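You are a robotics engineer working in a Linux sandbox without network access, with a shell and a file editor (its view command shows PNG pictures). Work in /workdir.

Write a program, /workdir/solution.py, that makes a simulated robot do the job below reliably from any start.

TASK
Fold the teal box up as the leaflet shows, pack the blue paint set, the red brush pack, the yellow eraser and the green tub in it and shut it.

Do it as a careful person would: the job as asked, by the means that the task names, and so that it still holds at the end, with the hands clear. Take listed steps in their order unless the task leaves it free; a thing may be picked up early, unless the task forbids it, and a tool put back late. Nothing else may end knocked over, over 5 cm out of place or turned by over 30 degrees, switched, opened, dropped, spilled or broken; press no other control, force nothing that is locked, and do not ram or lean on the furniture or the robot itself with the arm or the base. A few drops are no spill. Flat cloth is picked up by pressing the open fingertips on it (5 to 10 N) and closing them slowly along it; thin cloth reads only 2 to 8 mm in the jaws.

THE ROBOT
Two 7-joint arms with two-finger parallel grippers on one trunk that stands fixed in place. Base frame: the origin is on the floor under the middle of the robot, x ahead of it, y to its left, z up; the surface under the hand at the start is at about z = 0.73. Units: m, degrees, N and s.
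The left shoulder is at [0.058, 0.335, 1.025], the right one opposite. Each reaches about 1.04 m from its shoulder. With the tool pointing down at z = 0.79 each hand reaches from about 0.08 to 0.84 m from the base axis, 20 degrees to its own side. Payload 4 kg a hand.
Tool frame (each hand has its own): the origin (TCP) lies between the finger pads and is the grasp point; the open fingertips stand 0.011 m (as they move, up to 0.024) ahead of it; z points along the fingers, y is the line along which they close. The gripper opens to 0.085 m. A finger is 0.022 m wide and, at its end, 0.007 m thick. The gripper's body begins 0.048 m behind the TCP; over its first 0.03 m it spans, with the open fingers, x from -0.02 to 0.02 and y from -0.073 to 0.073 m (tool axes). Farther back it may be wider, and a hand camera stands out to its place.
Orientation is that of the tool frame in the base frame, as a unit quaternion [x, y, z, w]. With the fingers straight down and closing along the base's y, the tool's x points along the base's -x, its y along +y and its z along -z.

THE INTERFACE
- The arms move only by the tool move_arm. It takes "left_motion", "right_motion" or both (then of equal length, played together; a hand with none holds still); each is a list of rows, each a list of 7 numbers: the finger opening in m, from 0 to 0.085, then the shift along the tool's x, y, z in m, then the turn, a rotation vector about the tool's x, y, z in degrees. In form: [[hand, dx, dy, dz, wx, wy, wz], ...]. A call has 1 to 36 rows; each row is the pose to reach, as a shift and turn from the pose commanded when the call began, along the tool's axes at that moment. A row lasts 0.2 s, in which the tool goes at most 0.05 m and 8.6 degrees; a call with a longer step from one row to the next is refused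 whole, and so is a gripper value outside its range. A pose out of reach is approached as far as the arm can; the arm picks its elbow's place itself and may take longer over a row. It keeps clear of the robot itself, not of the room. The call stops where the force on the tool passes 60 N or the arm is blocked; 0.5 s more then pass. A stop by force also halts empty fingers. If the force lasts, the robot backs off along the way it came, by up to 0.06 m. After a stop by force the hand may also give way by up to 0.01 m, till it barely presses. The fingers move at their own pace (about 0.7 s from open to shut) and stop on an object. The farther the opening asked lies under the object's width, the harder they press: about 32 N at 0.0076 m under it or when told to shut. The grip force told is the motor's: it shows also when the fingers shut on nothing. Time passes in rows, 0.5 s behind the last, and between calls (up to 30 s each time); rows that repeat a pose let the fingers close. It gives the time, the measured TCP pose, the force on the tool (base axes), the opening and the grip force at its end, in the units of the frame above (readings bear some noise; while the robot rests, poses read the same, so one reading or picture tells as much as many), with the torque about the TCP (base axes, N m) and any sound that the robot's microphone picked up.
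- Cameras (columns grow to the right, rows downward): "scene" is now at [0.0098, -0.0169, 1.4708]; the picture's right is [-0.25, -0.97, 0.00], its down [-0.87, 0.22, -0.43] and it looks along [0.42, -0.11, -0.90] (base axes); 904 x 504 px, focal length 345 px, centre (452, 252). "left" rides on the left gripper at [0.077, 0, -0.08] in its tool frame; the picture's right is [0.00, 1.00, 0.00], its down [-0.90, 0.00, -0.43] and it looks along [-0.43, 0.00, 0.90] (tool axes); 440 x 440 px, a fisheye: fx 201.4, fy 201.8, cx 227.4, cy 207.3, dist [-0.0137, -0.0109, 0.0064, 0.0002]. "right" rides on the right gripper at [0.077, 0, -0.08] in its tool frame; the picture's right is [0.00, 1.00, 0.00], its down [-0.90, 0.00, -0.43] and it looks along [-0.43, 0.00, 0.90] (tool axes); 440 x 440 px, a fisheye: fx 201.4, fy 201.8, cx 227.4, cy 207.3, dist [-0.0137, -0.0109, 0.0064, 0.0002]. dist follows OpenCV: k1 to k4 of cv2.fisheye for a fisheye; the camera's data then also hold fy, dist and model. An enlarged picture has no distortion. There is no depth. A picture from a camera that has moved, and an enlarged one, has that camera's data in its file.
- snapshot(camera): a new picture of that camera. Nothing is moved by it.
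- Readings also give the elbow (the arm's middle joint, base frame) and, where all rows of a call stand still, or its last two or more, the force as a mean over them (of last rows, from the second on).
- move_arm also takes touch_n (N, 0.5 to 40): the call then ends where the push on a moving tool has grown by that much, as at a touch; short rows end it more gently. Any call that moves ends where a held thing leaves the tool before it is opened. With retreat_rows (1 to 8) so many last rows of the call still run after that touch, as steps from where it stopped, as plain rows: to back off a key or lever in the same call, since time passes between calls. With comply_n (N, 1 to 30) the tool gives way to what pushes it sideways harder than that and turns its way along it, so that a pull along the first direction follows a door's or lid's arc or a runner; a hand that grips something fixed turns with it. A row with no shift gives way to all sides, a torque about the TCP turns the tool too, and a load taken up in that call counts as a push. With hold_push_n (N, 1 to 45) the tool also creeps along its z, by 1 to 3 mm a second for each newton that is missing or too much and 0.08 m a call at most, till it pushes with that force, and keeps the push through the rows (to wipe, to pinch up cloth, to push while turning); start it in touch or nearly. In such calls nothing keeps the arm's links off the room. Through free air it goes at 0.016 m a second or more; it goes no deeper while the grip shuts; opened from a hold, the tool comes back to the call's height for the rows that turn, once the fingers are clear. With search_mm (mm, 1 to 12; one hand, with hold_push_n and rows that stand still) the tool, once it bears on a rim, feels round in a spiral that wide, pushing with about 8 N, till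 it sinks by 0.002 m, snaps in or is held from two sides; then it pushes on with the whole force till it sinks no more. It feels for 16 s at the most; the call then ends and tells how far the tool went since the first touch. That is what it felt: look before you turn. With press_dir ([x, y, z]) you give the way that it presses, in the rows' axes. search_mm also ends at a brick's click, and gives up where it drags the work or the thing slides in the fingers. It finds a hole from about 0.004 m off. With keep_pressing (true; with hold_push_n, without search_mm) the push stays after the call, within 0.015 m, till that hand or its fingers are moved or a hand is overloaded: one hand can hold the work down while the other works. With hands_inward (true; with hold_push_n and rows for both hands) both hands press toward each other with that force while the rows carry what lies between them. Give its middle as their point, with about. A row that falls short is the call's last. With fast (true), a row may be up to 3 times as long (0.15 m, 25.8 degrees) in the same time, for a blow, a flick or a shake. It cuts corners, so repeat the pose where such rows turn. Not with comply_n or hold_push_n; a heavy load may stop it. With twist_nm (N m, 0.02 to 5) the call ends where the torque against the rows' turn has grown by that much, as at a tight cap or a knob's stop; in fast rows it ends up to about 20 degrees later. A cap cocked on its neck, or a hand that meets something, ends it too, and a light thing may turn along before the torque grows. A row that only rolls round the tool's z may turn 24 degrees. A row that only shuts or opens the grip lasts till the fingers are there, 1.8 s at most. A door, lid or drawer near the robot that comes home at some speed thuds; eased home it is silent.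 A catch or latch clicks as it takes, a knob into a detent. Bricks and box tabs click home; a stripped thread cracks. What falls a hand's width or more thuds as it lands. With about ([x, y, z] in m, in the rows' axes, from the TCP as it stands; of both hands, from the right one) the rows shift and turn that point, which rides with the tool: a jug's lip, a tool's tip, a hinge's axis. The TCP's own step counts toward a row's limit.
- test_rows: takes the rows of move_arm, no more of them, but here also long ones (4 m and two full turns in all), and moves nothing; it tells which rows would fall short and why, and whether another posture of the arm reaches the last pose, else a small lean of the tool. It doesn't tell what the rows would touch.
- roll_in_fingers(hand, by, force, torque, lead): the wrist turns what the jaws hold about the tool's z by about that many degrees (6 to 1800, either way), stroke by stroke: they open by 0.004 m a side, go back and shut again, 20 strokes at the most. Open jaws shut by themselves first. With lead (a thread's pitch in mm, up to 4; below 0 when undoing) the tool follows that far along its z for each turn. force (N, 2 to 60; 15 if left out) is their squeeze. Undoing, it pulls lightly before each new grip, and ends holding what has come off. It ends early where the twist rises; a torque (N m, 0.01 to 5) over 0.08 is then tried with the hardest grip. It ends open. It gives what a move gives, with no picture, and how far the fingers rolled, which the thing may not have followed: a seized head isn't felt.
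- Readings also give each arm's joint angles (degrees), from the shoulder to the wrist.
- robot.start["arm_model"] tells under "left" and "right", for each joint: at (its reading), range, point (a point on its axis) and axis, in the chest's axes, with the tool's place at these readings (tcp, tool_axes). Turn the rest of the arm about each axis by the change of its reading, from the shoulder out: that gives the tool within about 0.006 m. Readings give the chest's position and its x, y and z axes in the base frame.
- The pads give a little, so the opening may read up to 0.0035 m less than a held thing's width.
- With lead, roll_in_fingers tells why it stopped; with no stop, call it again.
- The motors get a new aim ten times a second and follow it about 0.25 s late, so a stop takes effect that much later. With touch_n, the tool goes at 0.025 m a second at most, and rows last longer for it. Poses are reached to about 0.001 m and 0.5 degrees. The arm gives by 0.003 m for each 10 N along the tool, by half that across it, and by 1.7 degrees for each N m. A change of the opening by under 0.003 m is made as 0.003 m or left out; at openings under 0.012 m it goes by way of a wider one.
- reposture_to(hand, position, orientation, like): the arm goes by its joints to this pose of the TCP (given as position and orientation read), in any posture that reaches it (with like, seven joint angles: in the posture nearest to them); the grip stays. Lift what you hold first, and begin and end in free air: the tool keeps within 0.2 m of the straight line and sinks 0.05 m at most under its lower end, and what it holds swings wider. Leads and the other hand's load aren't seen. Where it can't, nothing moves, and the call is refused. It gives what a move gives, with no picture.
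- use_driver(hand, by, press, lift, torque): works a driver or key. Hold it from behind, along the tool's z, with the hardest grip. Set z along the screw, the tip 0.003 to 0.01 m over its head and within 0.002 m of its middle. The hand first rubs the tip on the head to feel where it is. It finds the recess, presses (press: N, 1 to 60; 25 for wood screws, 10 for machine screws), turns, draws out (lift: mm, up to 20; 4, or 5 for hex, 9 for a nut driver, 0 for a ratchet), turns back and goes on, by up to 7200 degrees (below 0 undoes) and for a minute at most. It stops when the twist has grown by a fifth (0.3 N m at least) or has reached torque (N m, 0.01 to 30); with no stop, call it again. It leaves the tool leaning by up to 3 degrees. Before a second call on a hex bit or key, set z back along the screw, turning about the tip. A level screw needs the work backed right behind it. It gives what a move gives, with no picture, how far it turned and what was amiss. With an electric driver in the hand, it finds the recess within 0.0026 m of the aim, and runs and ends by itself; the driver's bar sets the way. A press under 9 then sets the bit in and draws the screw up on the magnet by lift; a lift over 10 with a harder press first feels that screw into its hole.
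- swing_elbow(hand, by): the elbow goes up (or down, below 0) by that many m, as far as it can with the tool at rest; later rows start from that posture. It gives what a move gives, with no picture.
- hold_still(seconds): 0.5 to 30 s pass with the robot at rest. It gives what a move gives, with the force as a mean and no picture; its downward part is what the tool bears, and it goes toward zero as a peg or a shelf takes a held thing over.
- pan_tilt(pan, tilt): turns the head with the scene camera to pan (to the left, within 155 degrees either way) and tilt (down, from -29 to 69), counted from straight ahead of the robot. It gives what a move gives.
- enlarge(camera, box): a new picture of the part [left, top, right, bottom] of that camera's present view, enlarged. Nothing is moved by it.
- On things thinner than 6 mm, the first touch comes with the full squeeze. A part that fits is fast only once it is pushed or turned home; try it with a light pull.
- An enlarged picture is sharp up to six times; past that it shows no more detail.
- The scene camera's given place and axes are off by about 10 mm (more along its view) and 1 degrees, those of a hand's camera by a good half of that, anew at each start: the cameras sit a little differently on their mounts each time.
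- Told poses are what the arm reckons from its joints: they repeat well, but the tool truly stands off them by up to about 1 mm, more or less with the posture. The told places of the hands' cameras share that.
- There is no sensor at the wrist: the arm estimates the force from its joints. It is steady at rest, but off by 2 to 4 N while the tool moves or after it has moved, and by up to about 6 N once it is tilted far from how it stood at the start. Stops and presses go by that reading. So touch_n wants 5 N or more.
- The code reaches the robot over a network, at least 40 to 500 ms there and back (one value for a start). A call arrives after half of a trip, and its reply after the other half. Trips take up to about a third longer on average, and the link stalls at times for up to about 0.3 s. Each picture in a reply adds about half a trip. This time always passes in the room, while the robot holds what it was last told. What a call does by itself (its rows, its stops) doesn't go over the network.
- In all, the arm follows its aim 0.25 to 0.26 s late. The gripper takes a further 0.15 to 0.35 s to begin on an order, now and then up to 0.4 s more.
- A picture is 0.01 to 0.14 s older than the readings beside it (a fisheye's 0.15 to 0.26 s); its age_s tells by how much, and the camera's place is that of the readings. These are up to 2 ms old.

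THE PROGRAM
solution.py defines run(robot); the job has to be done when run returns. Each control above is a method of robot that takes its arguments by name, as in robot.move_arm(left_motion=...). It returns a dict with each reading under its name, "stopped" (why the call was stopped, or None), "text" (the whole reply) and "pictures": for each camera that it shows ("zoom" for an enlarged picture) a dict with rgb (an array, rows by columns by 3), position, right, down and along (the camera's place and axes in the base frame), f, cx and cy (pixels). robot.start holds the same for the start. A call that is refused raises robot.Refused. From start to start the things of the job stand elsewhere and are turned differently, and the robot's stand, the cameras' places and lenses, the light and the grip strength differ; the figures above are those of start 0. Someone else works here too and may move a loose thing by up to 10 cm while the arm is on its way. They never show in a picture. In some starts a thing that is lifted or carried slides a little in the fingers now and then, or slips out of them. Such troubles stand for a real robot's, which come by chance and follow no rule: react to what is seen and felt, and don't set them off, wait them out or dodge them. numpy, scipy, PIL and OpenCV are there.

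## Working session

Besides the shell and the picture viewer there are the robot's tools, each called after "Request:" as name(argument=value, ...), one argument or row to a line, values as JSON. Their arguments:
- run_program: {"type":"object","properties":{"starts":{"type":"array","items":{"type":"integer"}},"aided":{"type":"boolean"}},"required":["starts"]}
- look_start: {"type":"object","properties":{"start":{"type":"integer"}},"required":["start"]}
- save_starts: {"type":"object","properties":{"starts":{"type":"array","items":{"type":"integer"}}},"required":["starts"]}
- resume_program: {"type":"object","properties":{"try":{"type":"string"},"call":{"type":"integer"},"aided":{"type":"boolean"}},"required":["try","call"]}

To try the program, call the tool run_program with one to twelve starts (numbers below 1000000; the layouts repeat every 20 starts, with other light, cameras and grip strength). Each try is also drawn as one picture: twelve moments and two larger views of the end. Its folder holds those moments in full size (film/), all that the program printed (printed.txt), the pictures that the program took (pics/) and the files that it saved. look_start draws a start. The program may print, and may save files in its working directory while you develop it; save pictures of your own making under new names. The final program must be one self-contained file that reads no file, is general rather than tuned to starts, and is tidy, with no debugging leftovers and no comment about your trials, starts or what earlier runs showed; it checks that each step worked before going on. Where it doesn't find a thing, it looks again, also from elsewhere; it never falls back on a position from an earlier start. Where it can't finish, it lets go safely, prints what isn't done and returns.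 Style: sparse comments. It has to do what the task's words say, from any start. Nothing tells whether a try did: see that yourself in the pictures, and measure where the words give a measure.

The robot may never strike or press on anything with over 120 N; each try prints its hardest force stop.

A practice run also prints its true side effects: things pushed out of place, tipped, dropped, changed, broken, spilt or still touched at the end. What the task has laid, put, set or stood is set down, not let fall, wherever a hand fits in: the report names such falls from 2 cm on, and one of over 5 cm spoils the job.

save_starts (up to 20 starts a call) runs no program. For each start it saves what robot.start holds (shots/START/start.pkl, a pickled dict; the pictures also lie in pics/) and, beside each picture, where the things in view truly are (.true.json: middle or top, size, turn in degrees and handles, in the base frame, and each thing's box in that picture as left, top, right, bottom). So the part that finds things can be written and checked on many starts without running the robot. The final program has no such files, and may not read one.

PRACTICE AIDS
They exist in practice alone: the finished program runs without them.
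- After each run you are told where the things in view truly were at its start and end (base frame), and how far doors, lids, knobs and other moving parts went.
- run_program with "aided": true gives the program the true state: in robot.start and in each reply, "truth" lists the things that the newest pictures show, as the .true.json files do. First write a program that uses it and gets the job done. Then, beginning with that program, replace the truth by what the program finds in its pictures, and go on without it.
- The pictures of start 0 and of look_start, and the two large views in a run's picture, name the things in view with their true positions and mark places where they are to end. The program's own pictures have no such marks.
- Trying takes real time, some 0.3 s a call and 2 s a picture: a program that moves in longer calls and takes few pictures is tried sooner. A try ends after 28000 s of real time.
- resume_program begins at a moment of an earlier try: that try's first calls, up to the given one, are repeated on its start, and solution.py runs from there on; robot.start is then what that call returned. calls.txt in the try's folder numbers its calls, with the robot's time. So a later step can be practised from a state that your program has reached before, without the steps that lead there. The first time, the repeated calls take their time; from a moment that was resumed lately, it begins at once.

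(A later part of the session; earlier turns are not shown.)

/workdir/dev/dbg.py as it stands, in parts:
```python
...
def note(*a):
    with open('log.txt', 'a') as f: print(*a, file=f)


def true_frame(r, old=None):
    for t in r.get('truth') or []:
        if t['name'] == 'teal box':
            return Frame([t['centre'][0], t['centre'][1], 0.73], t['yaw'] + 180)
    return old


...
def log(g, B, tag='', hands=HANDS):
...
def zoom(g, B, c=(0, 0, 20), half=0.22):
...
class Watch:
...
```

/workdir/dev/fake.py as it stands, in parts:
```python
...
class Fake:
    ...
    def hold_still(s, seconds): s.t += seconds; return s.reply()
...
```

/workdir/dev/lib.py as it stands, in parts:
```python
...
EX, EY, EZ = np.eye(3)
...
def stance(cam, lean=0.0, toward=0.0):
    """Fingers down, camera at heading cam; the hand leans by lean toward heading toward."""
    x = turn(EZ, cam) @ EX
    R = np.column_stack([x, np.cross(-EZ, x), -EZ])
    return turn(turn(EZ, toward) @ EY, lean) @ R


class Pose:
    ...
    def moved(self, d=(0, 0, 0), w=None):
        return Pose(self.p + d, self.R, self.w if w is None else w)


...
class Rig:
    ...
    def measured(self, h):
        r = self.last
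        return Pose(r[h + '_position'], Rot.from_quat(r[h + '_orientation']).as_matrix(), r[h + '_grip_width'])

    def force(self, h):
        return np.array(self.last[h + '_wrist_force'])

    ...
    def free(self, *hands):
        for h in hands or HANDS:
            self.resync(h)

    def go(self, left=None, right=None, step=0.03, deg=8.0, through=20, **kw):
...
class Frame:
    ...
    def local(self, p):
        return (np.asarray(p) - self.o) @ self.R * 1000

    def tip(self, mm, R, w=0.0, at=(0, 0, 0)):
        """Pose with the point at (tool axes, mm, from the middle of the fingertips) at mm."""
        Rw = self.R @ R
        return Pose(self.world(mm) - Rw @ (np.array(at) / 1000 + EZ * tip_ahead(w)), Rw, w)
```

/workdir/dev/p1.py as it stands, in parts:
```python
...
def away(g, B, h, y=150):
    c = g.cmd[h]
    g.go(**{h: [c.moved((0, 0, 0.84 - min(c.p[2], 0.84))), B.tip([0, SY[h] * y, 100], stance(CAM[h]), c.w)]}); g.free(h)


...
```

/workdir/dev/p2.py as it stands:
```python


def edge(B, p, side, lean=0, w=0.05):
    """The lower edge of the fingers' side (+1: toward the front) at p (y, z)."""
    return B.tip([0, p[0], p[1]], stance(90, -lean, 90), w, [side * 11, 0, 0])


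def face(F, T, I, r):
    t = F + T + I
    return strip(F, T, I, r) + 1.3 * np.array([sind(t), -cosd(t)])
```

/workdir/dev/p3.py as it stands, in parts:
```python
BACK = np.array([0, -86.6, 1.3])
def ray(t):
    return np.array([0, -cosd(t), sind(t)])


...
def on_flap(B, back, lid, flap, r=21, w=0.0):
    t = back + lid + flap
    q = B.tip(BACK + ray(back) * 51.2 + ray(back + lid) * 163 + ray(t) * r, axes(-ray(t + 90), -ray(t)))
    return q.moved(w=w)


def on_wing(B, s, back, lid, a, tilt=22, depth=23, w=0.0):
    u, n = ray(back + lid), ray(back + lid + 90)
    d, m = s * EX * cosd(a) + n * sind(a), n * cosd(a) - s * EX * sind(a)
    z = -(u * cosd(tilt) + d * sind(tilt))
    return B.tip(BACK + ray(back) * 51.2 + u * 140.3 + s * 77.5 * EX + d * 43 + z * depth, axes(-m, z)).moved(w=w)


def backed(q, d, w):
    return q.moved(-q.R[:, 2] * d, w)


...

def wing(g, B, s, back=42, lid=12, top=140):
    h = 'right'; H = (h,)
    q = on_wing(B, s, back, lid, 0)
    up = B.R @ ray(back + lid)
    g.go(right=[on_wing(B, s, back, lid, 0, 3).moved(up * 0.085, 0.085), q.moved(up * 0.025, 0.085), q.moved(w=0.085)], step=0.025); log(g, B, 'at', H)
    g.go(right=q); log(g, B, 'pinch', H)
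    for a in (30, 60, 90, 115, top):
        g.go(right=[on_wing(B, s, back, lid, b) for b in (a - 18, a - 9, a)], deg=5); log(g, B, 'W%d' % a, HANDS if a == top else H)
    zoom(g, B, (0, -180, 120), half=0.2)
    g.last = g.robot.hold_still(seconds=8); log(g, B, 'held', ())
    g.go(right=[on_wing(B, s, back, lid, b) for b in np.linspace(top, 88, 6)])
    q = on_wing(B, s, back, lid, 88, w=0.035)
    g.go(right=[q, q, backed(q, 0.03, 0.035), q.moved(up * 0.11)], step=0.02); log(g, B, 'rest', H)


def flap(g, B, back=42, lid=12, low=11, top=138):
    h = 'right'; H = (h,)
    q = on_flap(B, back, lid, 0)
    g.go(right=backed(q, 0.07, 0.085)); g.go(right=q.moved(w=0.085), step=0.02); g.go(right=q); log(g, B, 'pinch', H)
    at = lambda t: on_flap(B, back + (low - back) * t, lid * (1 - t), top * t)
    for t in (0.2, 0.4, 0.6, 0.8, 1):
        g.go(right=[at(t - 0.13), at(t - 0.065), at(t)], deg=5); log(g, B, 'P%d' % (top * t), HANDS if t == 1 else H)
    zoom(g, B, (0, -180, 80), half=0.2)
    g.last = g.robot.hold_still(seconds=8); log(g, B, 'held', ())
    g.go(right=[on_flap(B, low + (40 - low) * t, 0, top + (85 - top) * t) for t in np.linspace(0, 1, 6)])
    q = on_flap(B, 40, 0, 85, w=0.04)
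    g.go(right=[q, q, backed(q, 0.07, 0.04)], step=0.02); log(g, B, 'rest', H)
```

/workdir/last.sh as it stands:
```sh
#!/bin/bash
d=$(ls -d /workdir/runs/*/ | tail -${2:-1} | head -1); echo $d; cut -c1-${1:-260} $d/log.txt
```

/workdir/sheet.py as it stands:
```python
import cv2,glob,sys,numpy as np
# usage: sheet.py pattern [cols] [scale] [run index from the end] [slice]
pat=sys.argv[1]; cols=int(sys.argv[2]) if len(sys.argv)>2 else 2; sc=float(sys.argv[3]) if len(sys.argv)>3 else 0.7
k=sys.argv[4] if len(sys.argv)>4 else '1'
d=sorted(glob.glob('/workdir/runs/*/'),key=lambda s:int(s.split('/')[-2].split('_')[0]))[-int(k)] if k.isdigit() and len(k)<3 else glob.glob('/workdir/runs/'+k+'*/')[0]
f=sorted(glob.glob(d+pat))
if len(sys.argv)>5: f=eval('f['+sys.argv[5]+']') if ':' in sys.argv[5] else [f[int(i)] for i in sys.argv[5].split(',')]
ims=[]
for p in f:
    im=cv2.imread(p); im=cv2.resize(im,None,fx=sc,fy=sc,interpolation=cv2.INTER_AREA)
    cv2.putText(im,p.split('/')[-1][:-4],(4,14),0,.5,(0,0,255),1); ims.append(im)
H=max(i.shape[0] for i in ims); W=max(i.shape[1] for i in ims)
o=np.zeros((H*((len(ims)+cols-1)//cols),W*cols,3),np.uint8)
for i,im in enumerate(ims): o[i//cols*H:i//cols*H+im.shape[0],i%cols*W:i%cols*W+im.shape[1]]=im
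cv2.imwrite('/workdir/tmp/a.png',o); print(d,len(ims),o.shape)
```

```bash
cd /workdir
tail -3 runs/042_start1/calls.txt; cat > dev/p4.py <<'EOF'


GOODS = (('red brush pack', (128, 26, 18), (0, -57), 0), ('blue paint set', (112, 52, 21), (0, -3), 0),
         ('yellow eraser', (34, 44, 18), (-28, 47), 90), ('green tub', (36, 36, 37), (29, 47), 90))


def thing(g, name):
    return ([t for t in g.last['truth'] if t['name'] == name] or [None])[0]


def pack(g, B):
    h = 'left'; H = (h,)
    for name, (long, wide, high), (x, y), cam in GOODS:
        t = thing(g, name)
        yaw = t['yaw'] + (90 if 'eraser' in name else 0)
        yaw = (yaw + 60) % 180 - 60
        G = Frame([*t['centre'][:2], 0.742], yaw)
        w = (wide - 3) / 1000; tip = max(5, high - 22)
        q = G.tip([0, 0, tip], stance(0), w)
        g.go(left=[q.moved(EZ * 0.11, w + 0.02)]); g.go(left=q.moved(w=w + 0.02), step=0.02); g.go(left=q); log(g, B, name[:9], H)
        p = B.tip([x, y, tip + 2.6], stance(cam), w)
        g.go(left=[q.moved(EZ * 0.09), p.moved(EZ * 0.09)]); log(g, B, 'over', H)
        g.go(left=[p.moved(EZ * 0.02), p], step=0.012); log(g, B, 'down', H)
        g.go(left=[p.moved(w=w + 0.008)] * 3 + [p.moved(EZ * 0.11, w + 0.008)], step=0.02)
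        t = thing(g, name); note('   ', t and (B.local(t['centre']).round(1), t['yaw'], t['tilt']))


def lid_at(back, lid, s):
    return BACK + ray(back) * 51.2 + ray(back + lid) * s - ray(back + lid + 90) * 1.3


def shut(g, B):
    def side(p, lean): return B.tip(p, stance(-90, lean, -90), 0.05, [-11, 0, 0])
    front = lambda y, z: B.tip([0, y, z], stance(90, 35, 90), 0.06, [-11, 0, 0])
    g.go(left=[front(110, 110), front(100, 38), front(88.5, 38)], right=[side([0, -330, 200], 0), side([0, -330, 75], 0)], step=0.02); log(g, B, 'ready')
    g.go(right=[side(lid_at(b, 18, 163) - EZ * 16, 0) for b in (12, 22, 32, 42, 52, 62)], step=0.015); log(g, B, 'up')
    g.go(right=[side(lid_at(70, 15, 120), 25), side(lid_at(80, 15, 60), 30), side(lid_at(90, 15, 25) + EY * 3, 25)], step=0.012); log(g, B, 'back')
    g.last = g.robot.hold_still(seconds=3)
    for lid, s, lean in ((25, 60, 20), (35, 75, 15), (45, 75, 15), (55, 75, 20), (66, 72, 30)):
        g.go(right=side(lid_at(91, lid, s), lean), step=0.008); log(g, B, 'L%d' % lid)
    zoom(g, B, (0, 0, 60), half=0.2)
    def tuck(y, z): return B.tip([0, y, z], stance(0, 15, 90), 0.06, [0, -30, 0])
    g.go(left=[front(130, 60), tuck(170, 110), tuck(110, 135)]); g.go(left=tuck(100, 97), step=0.008); log(g, B, 'straddle')
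    g.go(right=[side([0, -70, 110], 30), side([0, -110, 70], 20), side([0, -105, 30], 20), side([0, -88.5, 30], 20)], step=0.02); log(g, B, 'stop')
    for y, z in ((88, 88), (78, 78), (74, 70), (74, 59)):
        g.go(left=tuck(y, z), step=0.005); log(g, B, 'tuck%d,%d' % (y, z))
    zoom(g, B, (0, 0, 60), half=0.2)
    for y, z in ((110, 59), (112, 45), (112, 36), (112, 26)):
        g.go(left=tuck(y, z), step=0.006); log(g, B, 'home%d' % z)
    g.last = g.robot.hold_still(seconds=3)
    g.go(left=[tuck(115, 100), tuck(220, 150)], right=[side([0, -120, 40], 20), side([0, -220, 150], 10)]); log(g, B, 'off', ())
    g.last = g.robot.hold_still(seconds=10); log(g, B, 'end', ())
    zoom(g, B, (0, 0, 40), half=0.2)
EOF
cat > dev/e15.py <<'EOF'

def run(robot):
    robot = Watch(robot)
    g = Rig(robot); g.last = robot.hold_still(seconds=0.5); g.free(); B = true_frame(g.last); log(g, B, 'start')
    away(g, B, 'left')
    B = true_frame(g.last)
    pack(g, B)
    g.go(left=B.tip([0, 200, 130], stance(90), 0.06))
    zoom(g, B, (0, -60, 40), half=0.25)
    shut(g, true_frame(g.last))
EOF
dev/mk.sh p1.py p2.py p3.py p4.py e15.py; RES=1 python3 dev/fake.py 1 0.455 -0.161
```

```text
220 513.8 s move_arm
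221 513.9 s snapshot
222 514.1 s enlarge
call 7 hands 1 mm run:544>pack:506>call:202
call 8 hands 2 mm run:544>pack:507>call:202
call 9 hands 4 mm run:544>pack:508>call:202
call 10 hands 6 mm run:544>pack:504>call:202
dry ok: 52 calls, 132 s
```

Request:
resume_program(
  try="042_start1",
  call=220,
  aided=true,
)

```text
start 1: the program ran to its end; ended at 646 s after 59 calls; force stops 0; side effects: none; picture: runs/043_start1/film.png
truly, at the start (base frame, m): teal box middle [0.472, -0.249, 0.731], turned 142.0 degrees; blue paint set middle [0.421, 0.212, 0.752], turned 36.0 degrees; teal box inside top [0.471, -0.251, 0.733], turned 142.0 degrees; red brush pack middle [0.37, 0.283, 0.751], turned 36.0 degrees; yellow eraser middle [0.444, 0.108, 0.751], turned 36.0 degrees; green tub middle [0.512, 0.157, 0.76], turned 36.0 degrees; teal box front wall middle [0.541, -0.161, 0.731], turned to -0.0 degrees (shut 90.0, open 0.0); starter goods board middle [0.428, 0.202, 0.736], turned 36.0 degrees; teal box wall top middle [0.559, -0.138, 0.731], turned to -0.0 degrees (shut 90.0, open 0.0); teal box inner wall middle [0.577, -0.116, 0.731], turned to -0.0 degrees (shut 90.0, open 0.0); teal box right front ear middle [0.457, -0.095, 0.731], turned to -0.0 degrees (shut 90.0, open 0.0); teal box right side middle [0.388, -0.184, 0.731], turned to -0.0 degrees (shut 90.0, open 0.0); teal box left front ear middle [0.626, -0.227, 0.731], turned to -0.0 degrees (shut 90.0, open 0.0); teal box left side middle [0.557, -0.315, 0.731], turned to -0.0 degrees (shut 90.0, open 0.0); teal box back wall middle [0.403, -0.338, 0.731], turned to -0.0 degrees (shut 90.0, open 0.0); teal box right back ear middle [0.319, -0.272, 0.731], turned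 to 0.0 degrees (shut 90.0, open 0.0)
truly, at the end (base frame, m): teal box middle [0.457, -0.09, 0.731], turned 179.0 degrees; blue paint set middle [0.457, -0.097, 0.743], turned -1.0 degrees; teal box inside top [0.457, -0.091, 0.733], turned 179.0 degrees; red brush pack middle [0.455, -0.152, 0.742], turned -1.0 degrees; yellow eraser middle [0.43, -0.045, 0.742], turned 179.0 degrees; green tub middle [0.488, -0.046, 0.751], turned 89.0 degrees; teal box lid flap middle [0.453, -0.319, 0.879], turned to 83.1 degrees (shut 90.0, open 0.0); teal box wall top middle [0.459, -0.006, 0.783], turned to 88.3 degrees (shut 90.0, open 0.0); teal box front wall middle [0.459, -0.003, 0.757], turned to 89.4 degrees (shut 90.0, open 0.0); teal box lid middle [0.454, -0.28, 0.802], turned to 39.6 degrees (shut 90.0, open 0.0); teal box inner wall middle [0.459, -0.01, 0.758], turned to 90.9 degrees (shut 90.0, open 0.0); teal box right front ear middle [0.406, -0.005, 0.757], turned to 89.6 degrees (shut 90.0, open 0.0); teal box left lid wing middle [0.535, -0.269, 0.817], turned to 77.6 degrees (shut 90.0, open 0.0); teal box right lid wing middle [0.373, -0.266, 0.817], turned to 78.0 degrees (shut 90.0, open 0.0); teal box left side middle [0.539, -0.091, 0.757], turned to 89.1 degrees (shut 90.0, open 0.0); teal box right side middle [0.375, -0.088, 0.757], turned to 89.1 degrees (shut 90.0, open 0.0)
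truly, parts that move: teal box front wall turns from 90 (shut) to 0 (open) degrees: -0 at the start, -0 to 90.5 on the way, 89.4 at the end; teal box wall top turns from 90 (shut) to 0 (open) degrees: -0 at the start, -0 to 90 on the way, 88.3 at the end; teal box inner wall turns from 90 (shut) to 0 (open) degrees: -0 at the start, -0 to 90.9 on the way, 90.9 at the end; teal box right front ear turns from 90 (shut) to 0 (open) degrees: -0 at the start, -0 to 90.8 on the way, 89.6 at the end; teal box right side turns from 90 (shut) to 0 (open) degrees: -0 at the start, -0 to 89.3 on the way, 89.1 at the end; teal box left front ear turns from 90 (shut) to 0 (open) degrees: -0 at the start, -0 to 90.8 on the way, 89.6 at the end; teal box left side turns from 90 (shut) to 0 (open) degrees: -0 at the start, -0 to 89.3 on the way, 89.1 at the end; teal box back wall turns from 90 (shut) to 0 (open) degrees: -0 at the start, -0.1 to 88.2 on the way, -0.1 at the end
```

```bash
cd /workdir && ./last.sh 250 | sed 's/EBn9[0-9] //; s/EBf9[0-9] //'; python3 sheet.py 'pics/*zoom.png' 2 0.75
```

```text
/workdir/runs/043_start1/
   !! 514.9 hardest press of base, trunk or arm so far 71 N None
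   !! 514.9 stops so far 1 None
start      t515 | L [0.5,35.4,7.1] e[0.0,0.0,0.0] F[-1.7,1.8,14.6] w62.0 | R [1.8,-329.3,298.9] e[0.0,0.0,0.0] F[-0.4,0.5,0.4] w40.0 | box [0, 0, 1] y0 t0 B10
red brush  t524 | L [-92.6,444.0,16.8] e[1.3,-0.4,-0.3] F[0.7,0.1,-0.9] w25.5 | box [0, 0, 1] y0 t0 B10 L20 P80 Wn82 Wf81
over       t529 | L [-1.1,-57.1,96.9] e[-1.0,-0.1,-0.8] F[-0.2,0.5,-2.5] w25.5 | box [0, 0, 1] y0 t0 B10 L20 Wn82
down       t531 | L [-0.6,-57.4,7.9] e[-0.6,-0.3,0.2] F[-1.1,0.6,-0.8] w25.5 | box [0, 0, 1] y0 t0 B10
    (array([ -1., -57.,  12.]), -1.0, 0)
blue pain  t541 | L [-40.4,374.1,17.9] e[1.2,-0.2,0.4] F[0.4,0.5,0.0] w51.9 | box [0, 0, 1] y0 t0 B10 L20 P80 Wn82 Wf81
over       t545 | L [-0.6,-4.2,97.7] e[-0.5,-1.2,-0.4] F[1.2,1.3,-1.6] w51.9 | box [0, 0, 1] y0 t0 B10
down       t547 | L [0.1,-4.0,8.8] e[0.1,-1.0,0.7] F[1.2,-0.8,-0.7] w51.9 | box [0, 0, 1] y0 t0 B10
    (array([-0.9, -4. , 13. ]), -1.0, 0)
yellow er  t556 | L [-16.3,270.6,17.3] e[0.4,-0.1,-0.1] F[0.1,1.0,-0.1] w43.6 | box [0, 0, 1] y0 t0 P80 Wf81
over       t561 | L [-28.2,46.4,97.2] e[-0.2,-0.6,-0.8] F[1.4,1.3,-1.0] w43.6 | box [0, 0, 1] y0 t0 B10
down       t563 | L [-27.9,46.7,8.2] e[0.1,-0.4,0.2] F[-1.3,0.6,-1.3] w43.6 | box [0, 0, 1] y0 t0 B10
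    (array([-27.8,  45.5,  12. ]), 179.0, 0)
green tub  t572 | L [51.5,320.0,26.8] e[1.1,-0.9,-0.5] F[1.0,0.3,-1.0] w36.1 | box [0, 0, 1] y0 t0 B10 L20 P80 Wn82 Wf81
over       t576 | L [28.5,47.2,108.3] e[-0.4,0.2,0.4] F[0.1,0.5,-1.6] w36.1 | box [0, 0, 1] y0 t0 B10
down       t578 | L [28.3,47.3,17.7] e[-0.6,0.3,-0.2] F[0.7,0.8,-1.0] w36.1 | box [0, 0, 1] y0 t0 B10
    (array([28.2, 46.5, 21. ]), 88.0, 0)
ready      t590 | L [-0.1,97.1,31.2] e[0.0,-0.5,-0.5] F[0.2,2.6,-2.4] w60.1 | R [-0.0,-342.1,75.1] e[-0.0,-1.1,0.2] F[0.8,1.2,0.6] w49.9 | box [-1, -2, 1] y0 t0 B10 L20 P80 Wn82
up         t594 | L [-0.1,97.0,31.1] e[0.0,-0.6,-0.6] F[0.1,2.6,-2.2] w60.1 | R [1.0,-151.7,190.2] e[1.0,-0.5,-0.6] F[-0.4,-0.4,-0.8] w49.9 | box [0, -1, 1] y0 t0 B46 L38 P80 Wn82 Wf81
back       t598 | L [-0.2,97.0,31.2] e[-0.1,-0.5,-0.5] F[1.0,2.7,-1.8] w60.1 | R [2.0,-92.7,77.4] e[2.0,-4.2,4.8] F[-1.5,-4.3,13.1] w51.7 | box [0, 0, 1] y0 t0 B72 L52 Wf81
L25        t603 | L [-0.1,97.2,31.4] e[-0.1,-0.4,-0.3] F[0.6,3.0,-1.7] w60.1 | R [0.8,-72.1,102.3] e[0.8,-1.2,-0.9] F[-0.1,-0.2,-0.1] w49.9 | box [0, 0, 1] y0 t0 B81 L42 Wn80 Wf80
L35        t604 | L [-0.1,97.3,31.3] e[-0.1,-0.3,-0.4] F[1.0,2.6,-2.0] w60.1 | R [1.0,-54.6,110.3] e[1.0,-1.3,-0.8] F[-1.1,-0.9,-1.5] w49.9 | box [0, 0, 1] y0 t0 B86 L42 P80 Wn80 Wf80
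L45        t605 | L [0.9,99.0,31.8] e[0.9,1.4,0.1] F[0.7,5.8,-0.7] w60.1 | R [3.1,-48.8,108.1] e[3.0,-5.3,5.2] F[-3.5,-9.9,11.8] w51.3 | box [1, 2, 1] y0 t0 B86 L44 P80 Wn80 Wf79
L55        t606 | L [1.8,101.9,31.7] e[1.7,4.3,-0.0] F[0.9,7.6,-0.5] w60.5 | R [4.4,-44.6,106.1] e[4.4,-9.7,13.2] F[-5.0,-16.5,30.8] w56.1 | box [2, 5, 1] y0 t0 B87 L44 P80 Wn79 Wf79
L66        t608 | L [1.9,102.0,31.7] e[1.8,4.4,-0.0] F[0.7,7.4,-0.5] w60.5 | R [5.8,-41.8,91.6] e[5.7,-6.6,5.5] F[-1.0,-10.6,13.6] w88.0 | box [2, 5, 1] y0 t0 EFn91 EFf91 F90 T88 I91 B88 L43 Wn78 Wf78
straddle   t615 | L [0.7,71.7,104.4] e[0.7,0.8,-0.3] F[-0.6,2.0,-0.4] w59.6 | R [2.1,-32.2,76.2] e[2.0,-2.7,-0.0] F[-0.4,-2.2,0.0] w49.9 | box [0, 72, 1] y0 t0 Sn89 Sf89 T88 I91 B73 L32 P149 Wn78 Wf78
stop       t618 | L [0.3,71.4,105.3] e[0.3,0.4,0.5] F[-0.2,0.8,-1.5] w60.1 | R [5.0,-104.2,43.9] e[4.6,-6.0,17.4] F[-3.5,-8.6,36.7] w49.9 | box [0, 73, 1] y0 t0 Sn89 Sf89 T88 I91 L78 P107 Wn78 Wf78
tuck88,88  t619 | L [0.1,59.8,95.3] e[0.1,0.8,-0.5] F[0.6,1.3,-1.3] w60.1 | R [4.4,-104.1,42.8] e[4.2,-5.9,16.3] F[-3.9,-7.4,35.2] w49.9 | box [0, 73, 1] y0 t0 Sn89 Sf89 T88 I91 L78 P107 Wn78 Wf78
tuck78,78  t620 | L [0.3,49.1,86.0] e[0.3,0.1,0.2] F[0.5,1.5,-1.5] w60.1 | R [4.5,-104.0,42.8] e[4.2,-5.8,16.3] F[-3.9,-7.7,36.3] w49.9 | box [0, 73, 1] y0 t0 Sn89 Sf89 T88 I91 L78 P107 Wn78 Wf78
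tuck74,70  t621 | L [0.6,45.6,77.6] e[0.5,0.6,-0.2] F[-0.1,1.5,-1.8] w60.1 | R [4.5,-104.0,42.8] e[4.2,-5.8,16.3] F[-3.8,-7.4,35.3] w49.9 | box [0, 73, 1] y0 t0 Sn89 Sf89 T88 I91 L78 P107 Wn78 Wf78
tuck74,59  t623 | L [0.9,45.5,67.3] e[0.8,0.5,0.5] F[0.5,1.1,-1.4] w60.1 | R [4.5,-104.0,42.8] e[4.2,-5.8,16.3] F[-3.8,-7.2,34.7] w49.9 | box [0, 73, 1] y0 t0 Sn89 Sf89 T88 I91 L78 P107 Wn78 Wf78
home59     t626 | L [0.6,81.3,67.2] e[0.5,0.3,0.4] F[-0.3,0.9,-1.4] w60.1 | R [4.6,-104.0,42.8] e[4.3,-5.8,16.3] F[-3.5,-7.1,34.6] w49.9 | box [0, 73, 1] y0 t0 Sn89 Sf89 F89 T88 I91 L78 P107 Wn78 Wf78
home45     t627 | L [0.5,83.5,52.1] e[0.5,0.5,-0.7] F[-0.7,1.0,-1.7] w60.1 | R [4.6,-104.1,42.8] e[4.3,-5.9,16.3] F[-3.6,-7.7,36.2] w49.9 | box [0, 73, 1] y0 t0 Sn89 Sf89 EFn90 EFf90 F89 T88 I91 L78 Wf78
home36     t628 | L [1.2,83.2,43.6] e[1.2,0.1,-0.2] F[0.8,0.6,-0.8] w60.1 | R [4.5,-104.1,42.7] e[4.3,-5.9,16.2] F[-3.7,-7.1,34.7] w49.9 | box [0, 73, 1] y0 t0 Sn89 Sf89 EFn90 EFf90 F89 T88 I91 L78 Wf78
home26     t629 | L [0.7,83.2,33.1] e[0.7,0.2,-0.7] F[0.5,0.8,-1.1] w60.1 | R [4.5,-104.1,42.7] e[4.3,-5.9,16.2] F[-3.5,-7.2,34.7] w49.9 | box [0, 73, 1] y0 t0 Sn89 Sf89 EFn90 EFf90 F89 T88 I91 L78 Wf78
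off        t635 | box [0, 73, 1] y0 t0 Sf89 EFn90 EFf90 F89 T88 I91 B9.9 L40 P83 Wn78 Wf78
end        t646 | box [0, 73, 1] y0 t0 Sf89 EFn90 EFf90 F89 T88 I91 B9.9 L40 P83 Wn78 Wf78
/workdir/runs/043_start1/ 4 (756, 1356, 3)
```

View /workdir/tmp/a.png

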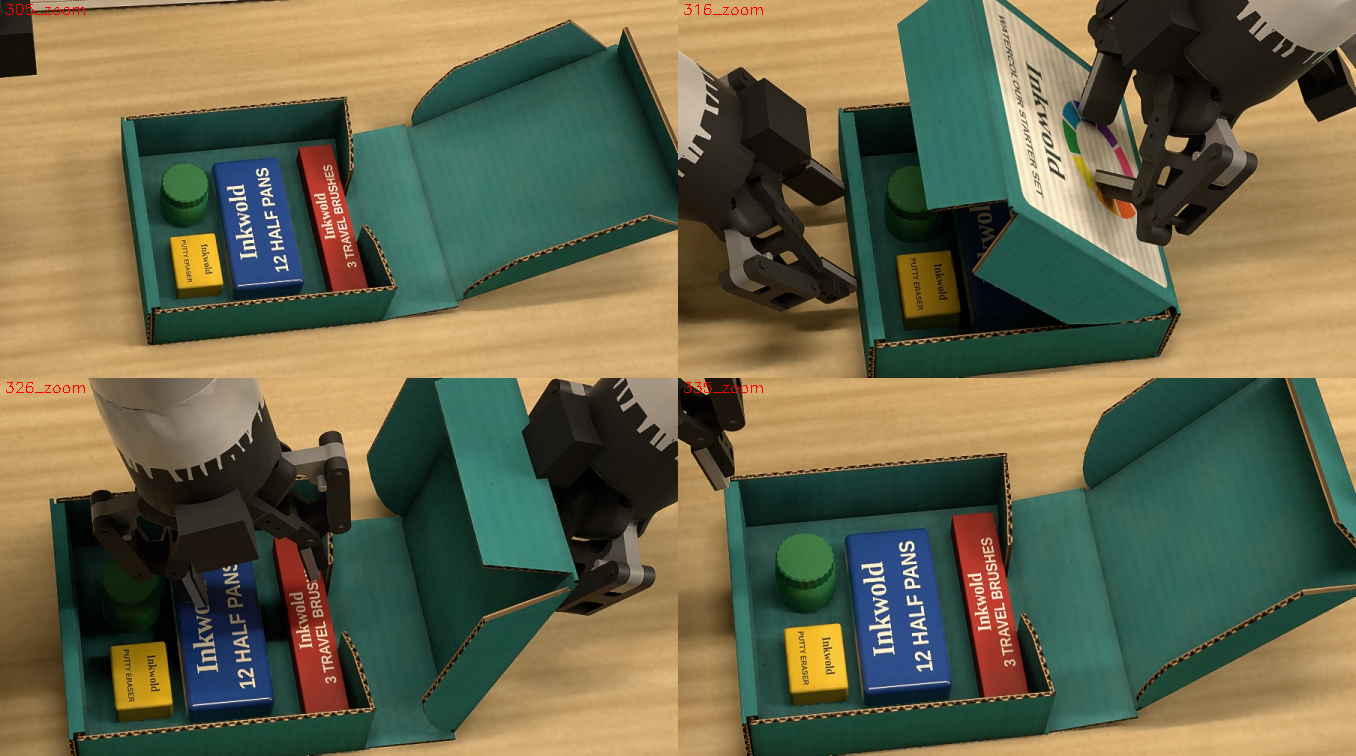

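```bash
cd /workdir
grep -n " 41[4-9]\." runs/042_start1/calls.txt; python3 - <<'EOF'
s=open('dev/p3.py').read()
s=s.replace("tilt=22, depth=23","tilt=25, depth=21").replace("lid=12, top=140","lid=12, top=152").replace("for a in (30, 60, 90, 115, top):\n        g.go(right=[on_wing(B, s, back, lid, b) for b in (a - 18, a - 9, a)], deg=5)","for a in (40, 80, 120, top):\n        g.go(right=[on_wing(B, s, back, lid, b) for b in (a - 27, a - 18, a - 9, a)], deg=6)")
s=s.replace("    zoom(g, B, (0, -180, 120), half=0.2)\n    g.last = g.robot.hold_still(seconds=8)","    zoom(g, B, (0, -180, 120), half=0.2)\n    g.last = g.robot.hold_still(seconds=12)").replace("    zoom(g, B, (0, -180, 80), half=0.2)\n","")
s=s.replace("for t in (0.2, 0.4, 0.6, 0.8, 1):\n        g.go(right=[at(t - 0.13), at(t - 0.065), at(t)], deg=5)","for t in (0.5, 1):\n        g.go(right=[at(t - k * 0.07) for k in range(6, -1, -1)], deg=5)")
open('dev/p3.py','w').write(s)
s=open('dev/p4.py').read()
s=s.replace("stance(-90, lean, -90), 0.05,","stance(-90, lean, -90), 0,")
a=s.index("    g.go(right=[side(lid_at(b, 18"); b=s.index("    zoom(g, B, (0, 0, 60)")
s=s[:a]+'''    g.go(right=[side(lid_at(b, l, 163) - EZ * 16, 0) for b, l in ((12, 20), (20, 24), (28, 28), (35, 30))], step=0.015); log(g, B, 'up', R_)
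    g.go(right=[side(lid_at(36, 28, 140), 35), side(lid_at(38, 26, 90), 52), side(lid_at(42, 22, 15), 52)], step=0.015, deg=5); log(g, B, 'low', R_)
    g.go(right=[side(lid_at(b, 20, 8), lean) for b, lean in ((55, 42), (68, 32), (80, 22), (88, 15))], step=0.008); log(g, B, 'back', R_)
    g.go(right=side(lid_at(88, 20, 8) + EY * 5, 15), step=0.008)
    g.last = g.robot.hold_still(seconds=4); log(g, B, 'held')
    for lid, s, lean in ((25, 40, 15), (35, 45, 15), (45, 48, 15), (55, 55, 20), (66, 72, 30)):
        g.go(right=side(lid_at(91, lid, s), lean), step=0.008); log(g, B, 'L%d' % lid, R_)
    if np.linalg.norm(g.measured('right').p - g.cmd['right'].p) > 0.008 or g.force('right')[2] > 14: return zoom(g, B, (0, 0, 60), half=0.2)
'''+s[b:]
s=s.replace("def shut(g, B):\n","def shut(g, B):\n    R_ = ('right',)\n")
s=s.replace("; log(g, B, name[:9], H)","").replace("; log(g, B, 'over', H)","").replace("; log(g, B, 'down', H)","")
open('dev/p4.py','w').write(s)
open('dev/e15.py','w').write('''
def run(robot):
    robot = Watch(robot)
    g = Rig(robot); g.last = robot.hold_still(seconds=0.5); g.free('right'); B = true_frame(g.last)
    wing(g, B, -1)
    g.go(right=backed(on_flap(B, 42, 12, 0), 0.045, 0.085))
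    wing(g, B, 1)
    g.go(right=backed(on_flap(B, 42, 12, 0), 0.045, 0.085))
    flap(g, B)
    g.go(right=B.tip([0, -330, 300], stance(0), 0.04))
    g.free('left'); away(g, B, 'left')
    B = true_frame(g.last)
    pack(g, B)
    g.go(left=B.tip([0, 200, 130], stance(90), 0.06)); log(g, B, 'packed', ())
    shut(g, true_frame(g.last))
''')
EOF
dev/mk.sh p1.py p2.py p3.py p4.py e15.py; RES=1 python3 dev/fake.py 1 0.455 -0.161
```

```text
180:180 416.5 s move_arm
181:181 419.2 s move_arm
dry ok: 83 calls, 230 s
```

```bash
cd /workdir && ls && ls dev && wc -l dev/*.py && cat dev/lib.py dev/dbg.py
```

```text
__pycache__
dev
last.sh
pics
runs
sheet.py
shots
solution.py
start0
tmp
arm.py
dbg.py
e1.py
e10.py
e11.py
e12.py
e13.py
e14.py
e15.py
e2.py
e3.py
e4.py
e5.py
e6.py
e7.py
e8.py
e9.py
fake.py
handgrid.py
lay.py
lib.py
mk.sh
p1.py
p2.py
p3.py
p4.py
   26 dev/arm.py
   69 dev/dbg.py
   52 dev/e1.py
   30 dev/e10.py
   14 dev/e11.py
   13 dev/e12.py
   18 dev/e13.py
   13 dev/e14.py
   15 dev/e15.py
   68 dev/e2.py
   67 dev/e3.py
   61 dev/e4.py
   34 dev/e5.py
   20 dev/e6.py
   11 dev/e7.py
   10 dev/e8.py
   13 dev/e9.py
   73 dev/fake.py
   18 dev/handgrid.py
   16 dev/lay.py
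  138 dev/lib.py
  186 dev/p1.py
   12 dev/p2.py
   78 dev/p3.py
   57 dev/p4.py
 1112 total
import re
import numpy as np, cv2
from scipy.spatial.transform import Rotation as Rot

HANDS = ('left', 'right')
EX, EY, EZ = np.eye(3)


def unit(v):
    v = np.asarray(v, float)
    return v / np.linalg.norm(v)


def turn(axis, deg):
    return Rot.from_rotvec(unit(axis) * np.radians(deg)).as_matrix()


def tip_ahead(opening):
    s = (opening / 2 - 0.0055) / 0.0575
    return 0.011 + 0.0575 * (np.sqrt(1 - s * s) - 0.766)


def stance(cam, lean=0.0, toward=0.0):
    """Fingers down, camera at heading cam; the hand leans by lean toward heading toward."""
    x = turn(EZ, cam) @ EX
    R = np.column_stack([x, np.cross(-EZ, x), -EZ])
    return turn(turn(EZ, toward) @ EY, lean) @ R


class Pose:
    def __init__(self, p, R, w):
        self.p, self.R, self.w = np.array(p, float), R, w

    def moved(self, d=(0, 0, 0), w=None):
        return Pose(self.p + d, self.R, self.w if w is None else w)


def blend(a, b, t):
    r = Rot.from_matrix(a.R.T @ b.R).as_rotvec()
    return Pose(a.p + (b.p - a.p) * t, a.R @ Rot.from_rotvec(r * t).as_matrix(), b.w)


class Rig:
    def __init__(self, robot):
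        self.robot = robot
        self.last = robot.start
        self.cmd = {h: self.measured(h) for h in HANDS}
        for h in HANDS:
            w = self.cmd[h].w
            self.cmd[h].w = 0.085 if w > 0.083 else 0.0 if w < 0.003 else w

    def measured(self, h):
        r = self.last
        return Pose(r[h + '_position'], Rot.from_quat(r[h + '_orientation']).as_matrix(), r[h + '_grip_width'])

    def force(self, h):
        return np.array(self.last[h + '_wrist_force'])

    def resync(self, h, pressing=False):
        m = self.measured(h)
        if pressing:
            m.p = m.p - m.R @ (m.R.T @ self.force(h) * [1.5e-4, 1.5e-4, 3e-4])
        self.cmd[h] = Pose(m.p, m.R, self.cmd[h].w)

    def free(self, *hands):
        for h in hands or HANDS:
            self.resync(h)

    def go(self, left=None, right=None, step=0.03, deg=8.0, through=20, **kw):
        paths = {h: (p if isinstance(p, list) else [p]) for h, p in zip(HANDS, (left, right)) if p is not None}
        n = max(map(len, paths.values()))
        rows = {h: [] for h in paths}
        at = {h: self.cmd[h] for h in paths}
        for i in range(n):
            to = {h: p[min(i, len(p) - 1)] for h, p in paths.items()}
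            k = 1
            for h in paths:
                ang = np.degrees(Rot.from_matrix(at[h].R.T @ to[h].R).magnitude())
                k = max(k, int(np.ceil(np.linalg.norm(to[h].p - at[h].p) / step - 1e-6)), int(np.ceil(ang / deg - 1e-6)))
            for h in paths:
                rows[h] += [blend(at[h], to[h], (j + 1) / k) for j in range(k)]
            at = to
        total = len(next(iter(rows.values())))
        i = 0
        while i < total:
            args = {}
            for h in paths:
                c = self.cmd[h]
                args[h + '_motion'] = [[float(np.clip(q.w, 0, 0.085)), *map(float, c.R.T @ (q.p - c.p)),
                                        *map(float, Rot.from_matrix(c.R.T @ q.R).as_rotvec(degrees=True))]
                                       for q in rows[h][i:i + 36]]
            self.last = self.robot.move_arm(**args, **kw)
            why = self.last['stopped']
            if why and through and 'left the tool' in why:
                n = int(re.search(r'row (\d+)', why).group(1))
                for h in paths:
                    self.resync(h)
                    self.cmd[h].w = rows[h][min(i + n, total) - 1].w
                return self.go(**{h: rows[h][min(i + n, total) - 1:] for h in paths}, step=step, deg=deg, through=through - 1, **kw)
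            for h in paths:
                self.cmd[h] = rows[h][i:i + 36][-1]
            if why or 'hold_push_n' in kw:
                for h in paths:
                    self.resync(h, 'hold_push_n' in kw)
                if why:
                    return False
            i += 36
        return True

    def roll(self, **by):
        """Rolls the tools about their z by so many degrees."""
        n = int(np.ceil(max(map(abs, by.values())) / 20))
        self.last = self.robot.move_arm(**{h + '_motion': [[self.cmd[h].w, 0, 0, 0, 0, 0, a * (i + 1) / n] for i in range(n)]
                                           for h, a in by.items()})
        for h, a in by.items():
            c = self.cmd[h]
            self.cmd[h] = Pose(c.p, c.R @ turn(EZ, a), c.w)

    def jump(self, h, pose, like=None):
        kw = {} if like is None else {'like': [float(v) for v in like]}
        self.last = self.robot.reposture_to(hand=h, position=pose.p.tolist(), orientation=Rot.from_matrix(pose.R).as_quat().tolist(), **kw)
        self.resync(h)


class Frame:
    def __init__(self, o, yaw):
        self.o, self.yaw, self.R = np.array(o, float), yaw, turn(EZ, yaw)

    def world(self, mm):
        return self.o + self.R @ np.asarray(mm, float) / 1000

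    def local(self, p):
        return (np.asarray(p) - self.o) @ self.R * 1000

    def tip(self, mm, R, w=0.0, at=(0, 0, 0)):
        """Pose with the point at (tool axes, mm, from the middle of the fingertips) at mm."""
        Rw = self.R @ R
        return Pose(self.world(mm) - Rw @ (np.array(at) / 1000 + EZ * tip_ahead(w)), Rw, w)


SHORT = {'right side': 'Sn', 'left side': 'Sf', 'right front ear': 'EFn', 'left front ear': 'EFf', 'right back ear': 'EBn', 'left back ear': 'EBf',
         'front wall': 'F', 'wall top': 'T', 'inner wall': 'I', 'back wall': 'B', 'lid': 'L', 'lid flap': 'P', 'right lid wing': 'Wn', 'left lid wing': 'Wf'}


def note(*a):
    with open('log.txt', 'a') as f: print(*a, file=f)


def true_frame(r, old=None):
    for t in r.get('truth') or []:
        if t['name'] == 'teal box':
            return Frame([t['centre'][0], t['centre'][1], 0.73], t['yaw'] + 180)
    return old


def BX(r, B):
    return B.local(true_frame(r, B).o)


def log(g, B, tag='', hands=HANDS):
    r = g.last
    s = '%-10s t%.0f' % (tag, r['clock'])
    for h in hands:
        m = g.measured(h)
        tip = B.local(m.p + m.R[:, 2] * tip_ahead(m.w))
        s += ' | %s %s e%s F%s w%.1f' % (h[0].upper(), np.round(tip, 1).tolist(), np.round(B.local(m.p) - B.local(g.cmd[h].p), 1).tolist(), np.round(g.force(h) @ B.R, 1).tolist(), m.w * 1000)
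    s = s.replace(', ', ',')
    for t in r.get('truth') or []:
        if t['name'] == 'teal box':
            s += ' | box %s y%.0f t%.0f' % (np.round(B.local(t['centre'])).astype(int).tolist(), (t['yaw'] - B.yaw) % 360 - 180, t['tilt'])
    A = {SHORT[t['name'][9:]]: t['now'] for t in r.get('truth') or [] if 'now' in t}
    C = {t['name'][9:]: B.local(t['centre']) for t in r.get('truth') or [] if 'now' in t and 'centre' in t}
    if 'B' not in A and 'lid' in C:
        c = C['lid'] - BX(r, B); A['B'] = np.degrees(np.arctan2(c[2] - 1.3, -86.6 - c[1]) - np.arctan2(81.5 * np.sin(np.radians(A['L'])), 51.2 + 81.5 * np.cos(np.radians(A['L']))))
    for k in ('Sn', 'Sf', 'EFn', 'EFf', 'F', 'T', 'I'):
        if abs(A.get(k, 0) - 90) < 1.5 and abs(A.get('T', 90) - 90) < 1.5: A.pop(k) if k != 'T' else 0
    if abs(A.get('T', 0) - 90) < 1.5: A.pop('T')
    s += ' ' + ' '.join(('%s%.1f' if abs(A[k]) < 10 else '%s%.0f') % (k, A[k]) for k in SHORT.values() if k in A and abs(A[k]) > 0.9)
    if r['stopped']: s += ' STOP ' + str(r['stopped'])[8:60]
    extra = [l for l in r['text'].split('\n') if l.split(':')[0] not in r and not l.startswith('stopped') and 'times; it has' not in l]
    if r.get('sound'): extra.append(str(r['sound']))
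    note(s, *extra)


def zoom(g, B, c=(0, 0, 20), half=0.22):
    cam = g.robot.start['pictures'].get('scene') or g.robot.snapshot(camera='scene')['pictures']['scene']
    d = B.world(c) - cam['position']; z = d @ cam['along']
    u, v = d @ cam['right'] / z * cam['f'] + cam['cx'], d @ cam['down'] / z * cam['f'] + cam['cy']
    k = half / z * cam['f']
    return g.robot.enlarge(camera='scene', box=[int(max(0, u - k)), int(max(0, v - k * .56)), int(min(904, u + k)), int(min(504, v + k * .56))])



class Watch:
    def __init__(self, robot):
        self.r, self.seen = robot, {}

    def __getattr__(self, k):
        f = getattr(self.r, k)
        if not callable(f) or k == 'Refused': return f
        def call(**kw):
            r = f(**kw)
            for key in r:
                if (key.startswith('hardest') or key.startswith('stops so') or 'sound' in key or 'heard' in key) and self.seen.get(key) != r[key]:
                    self.seen[key] = r[key]; note('   !!', r.get('clock'), key, r[key], r.get('stopped'))
            return r
        return call
```

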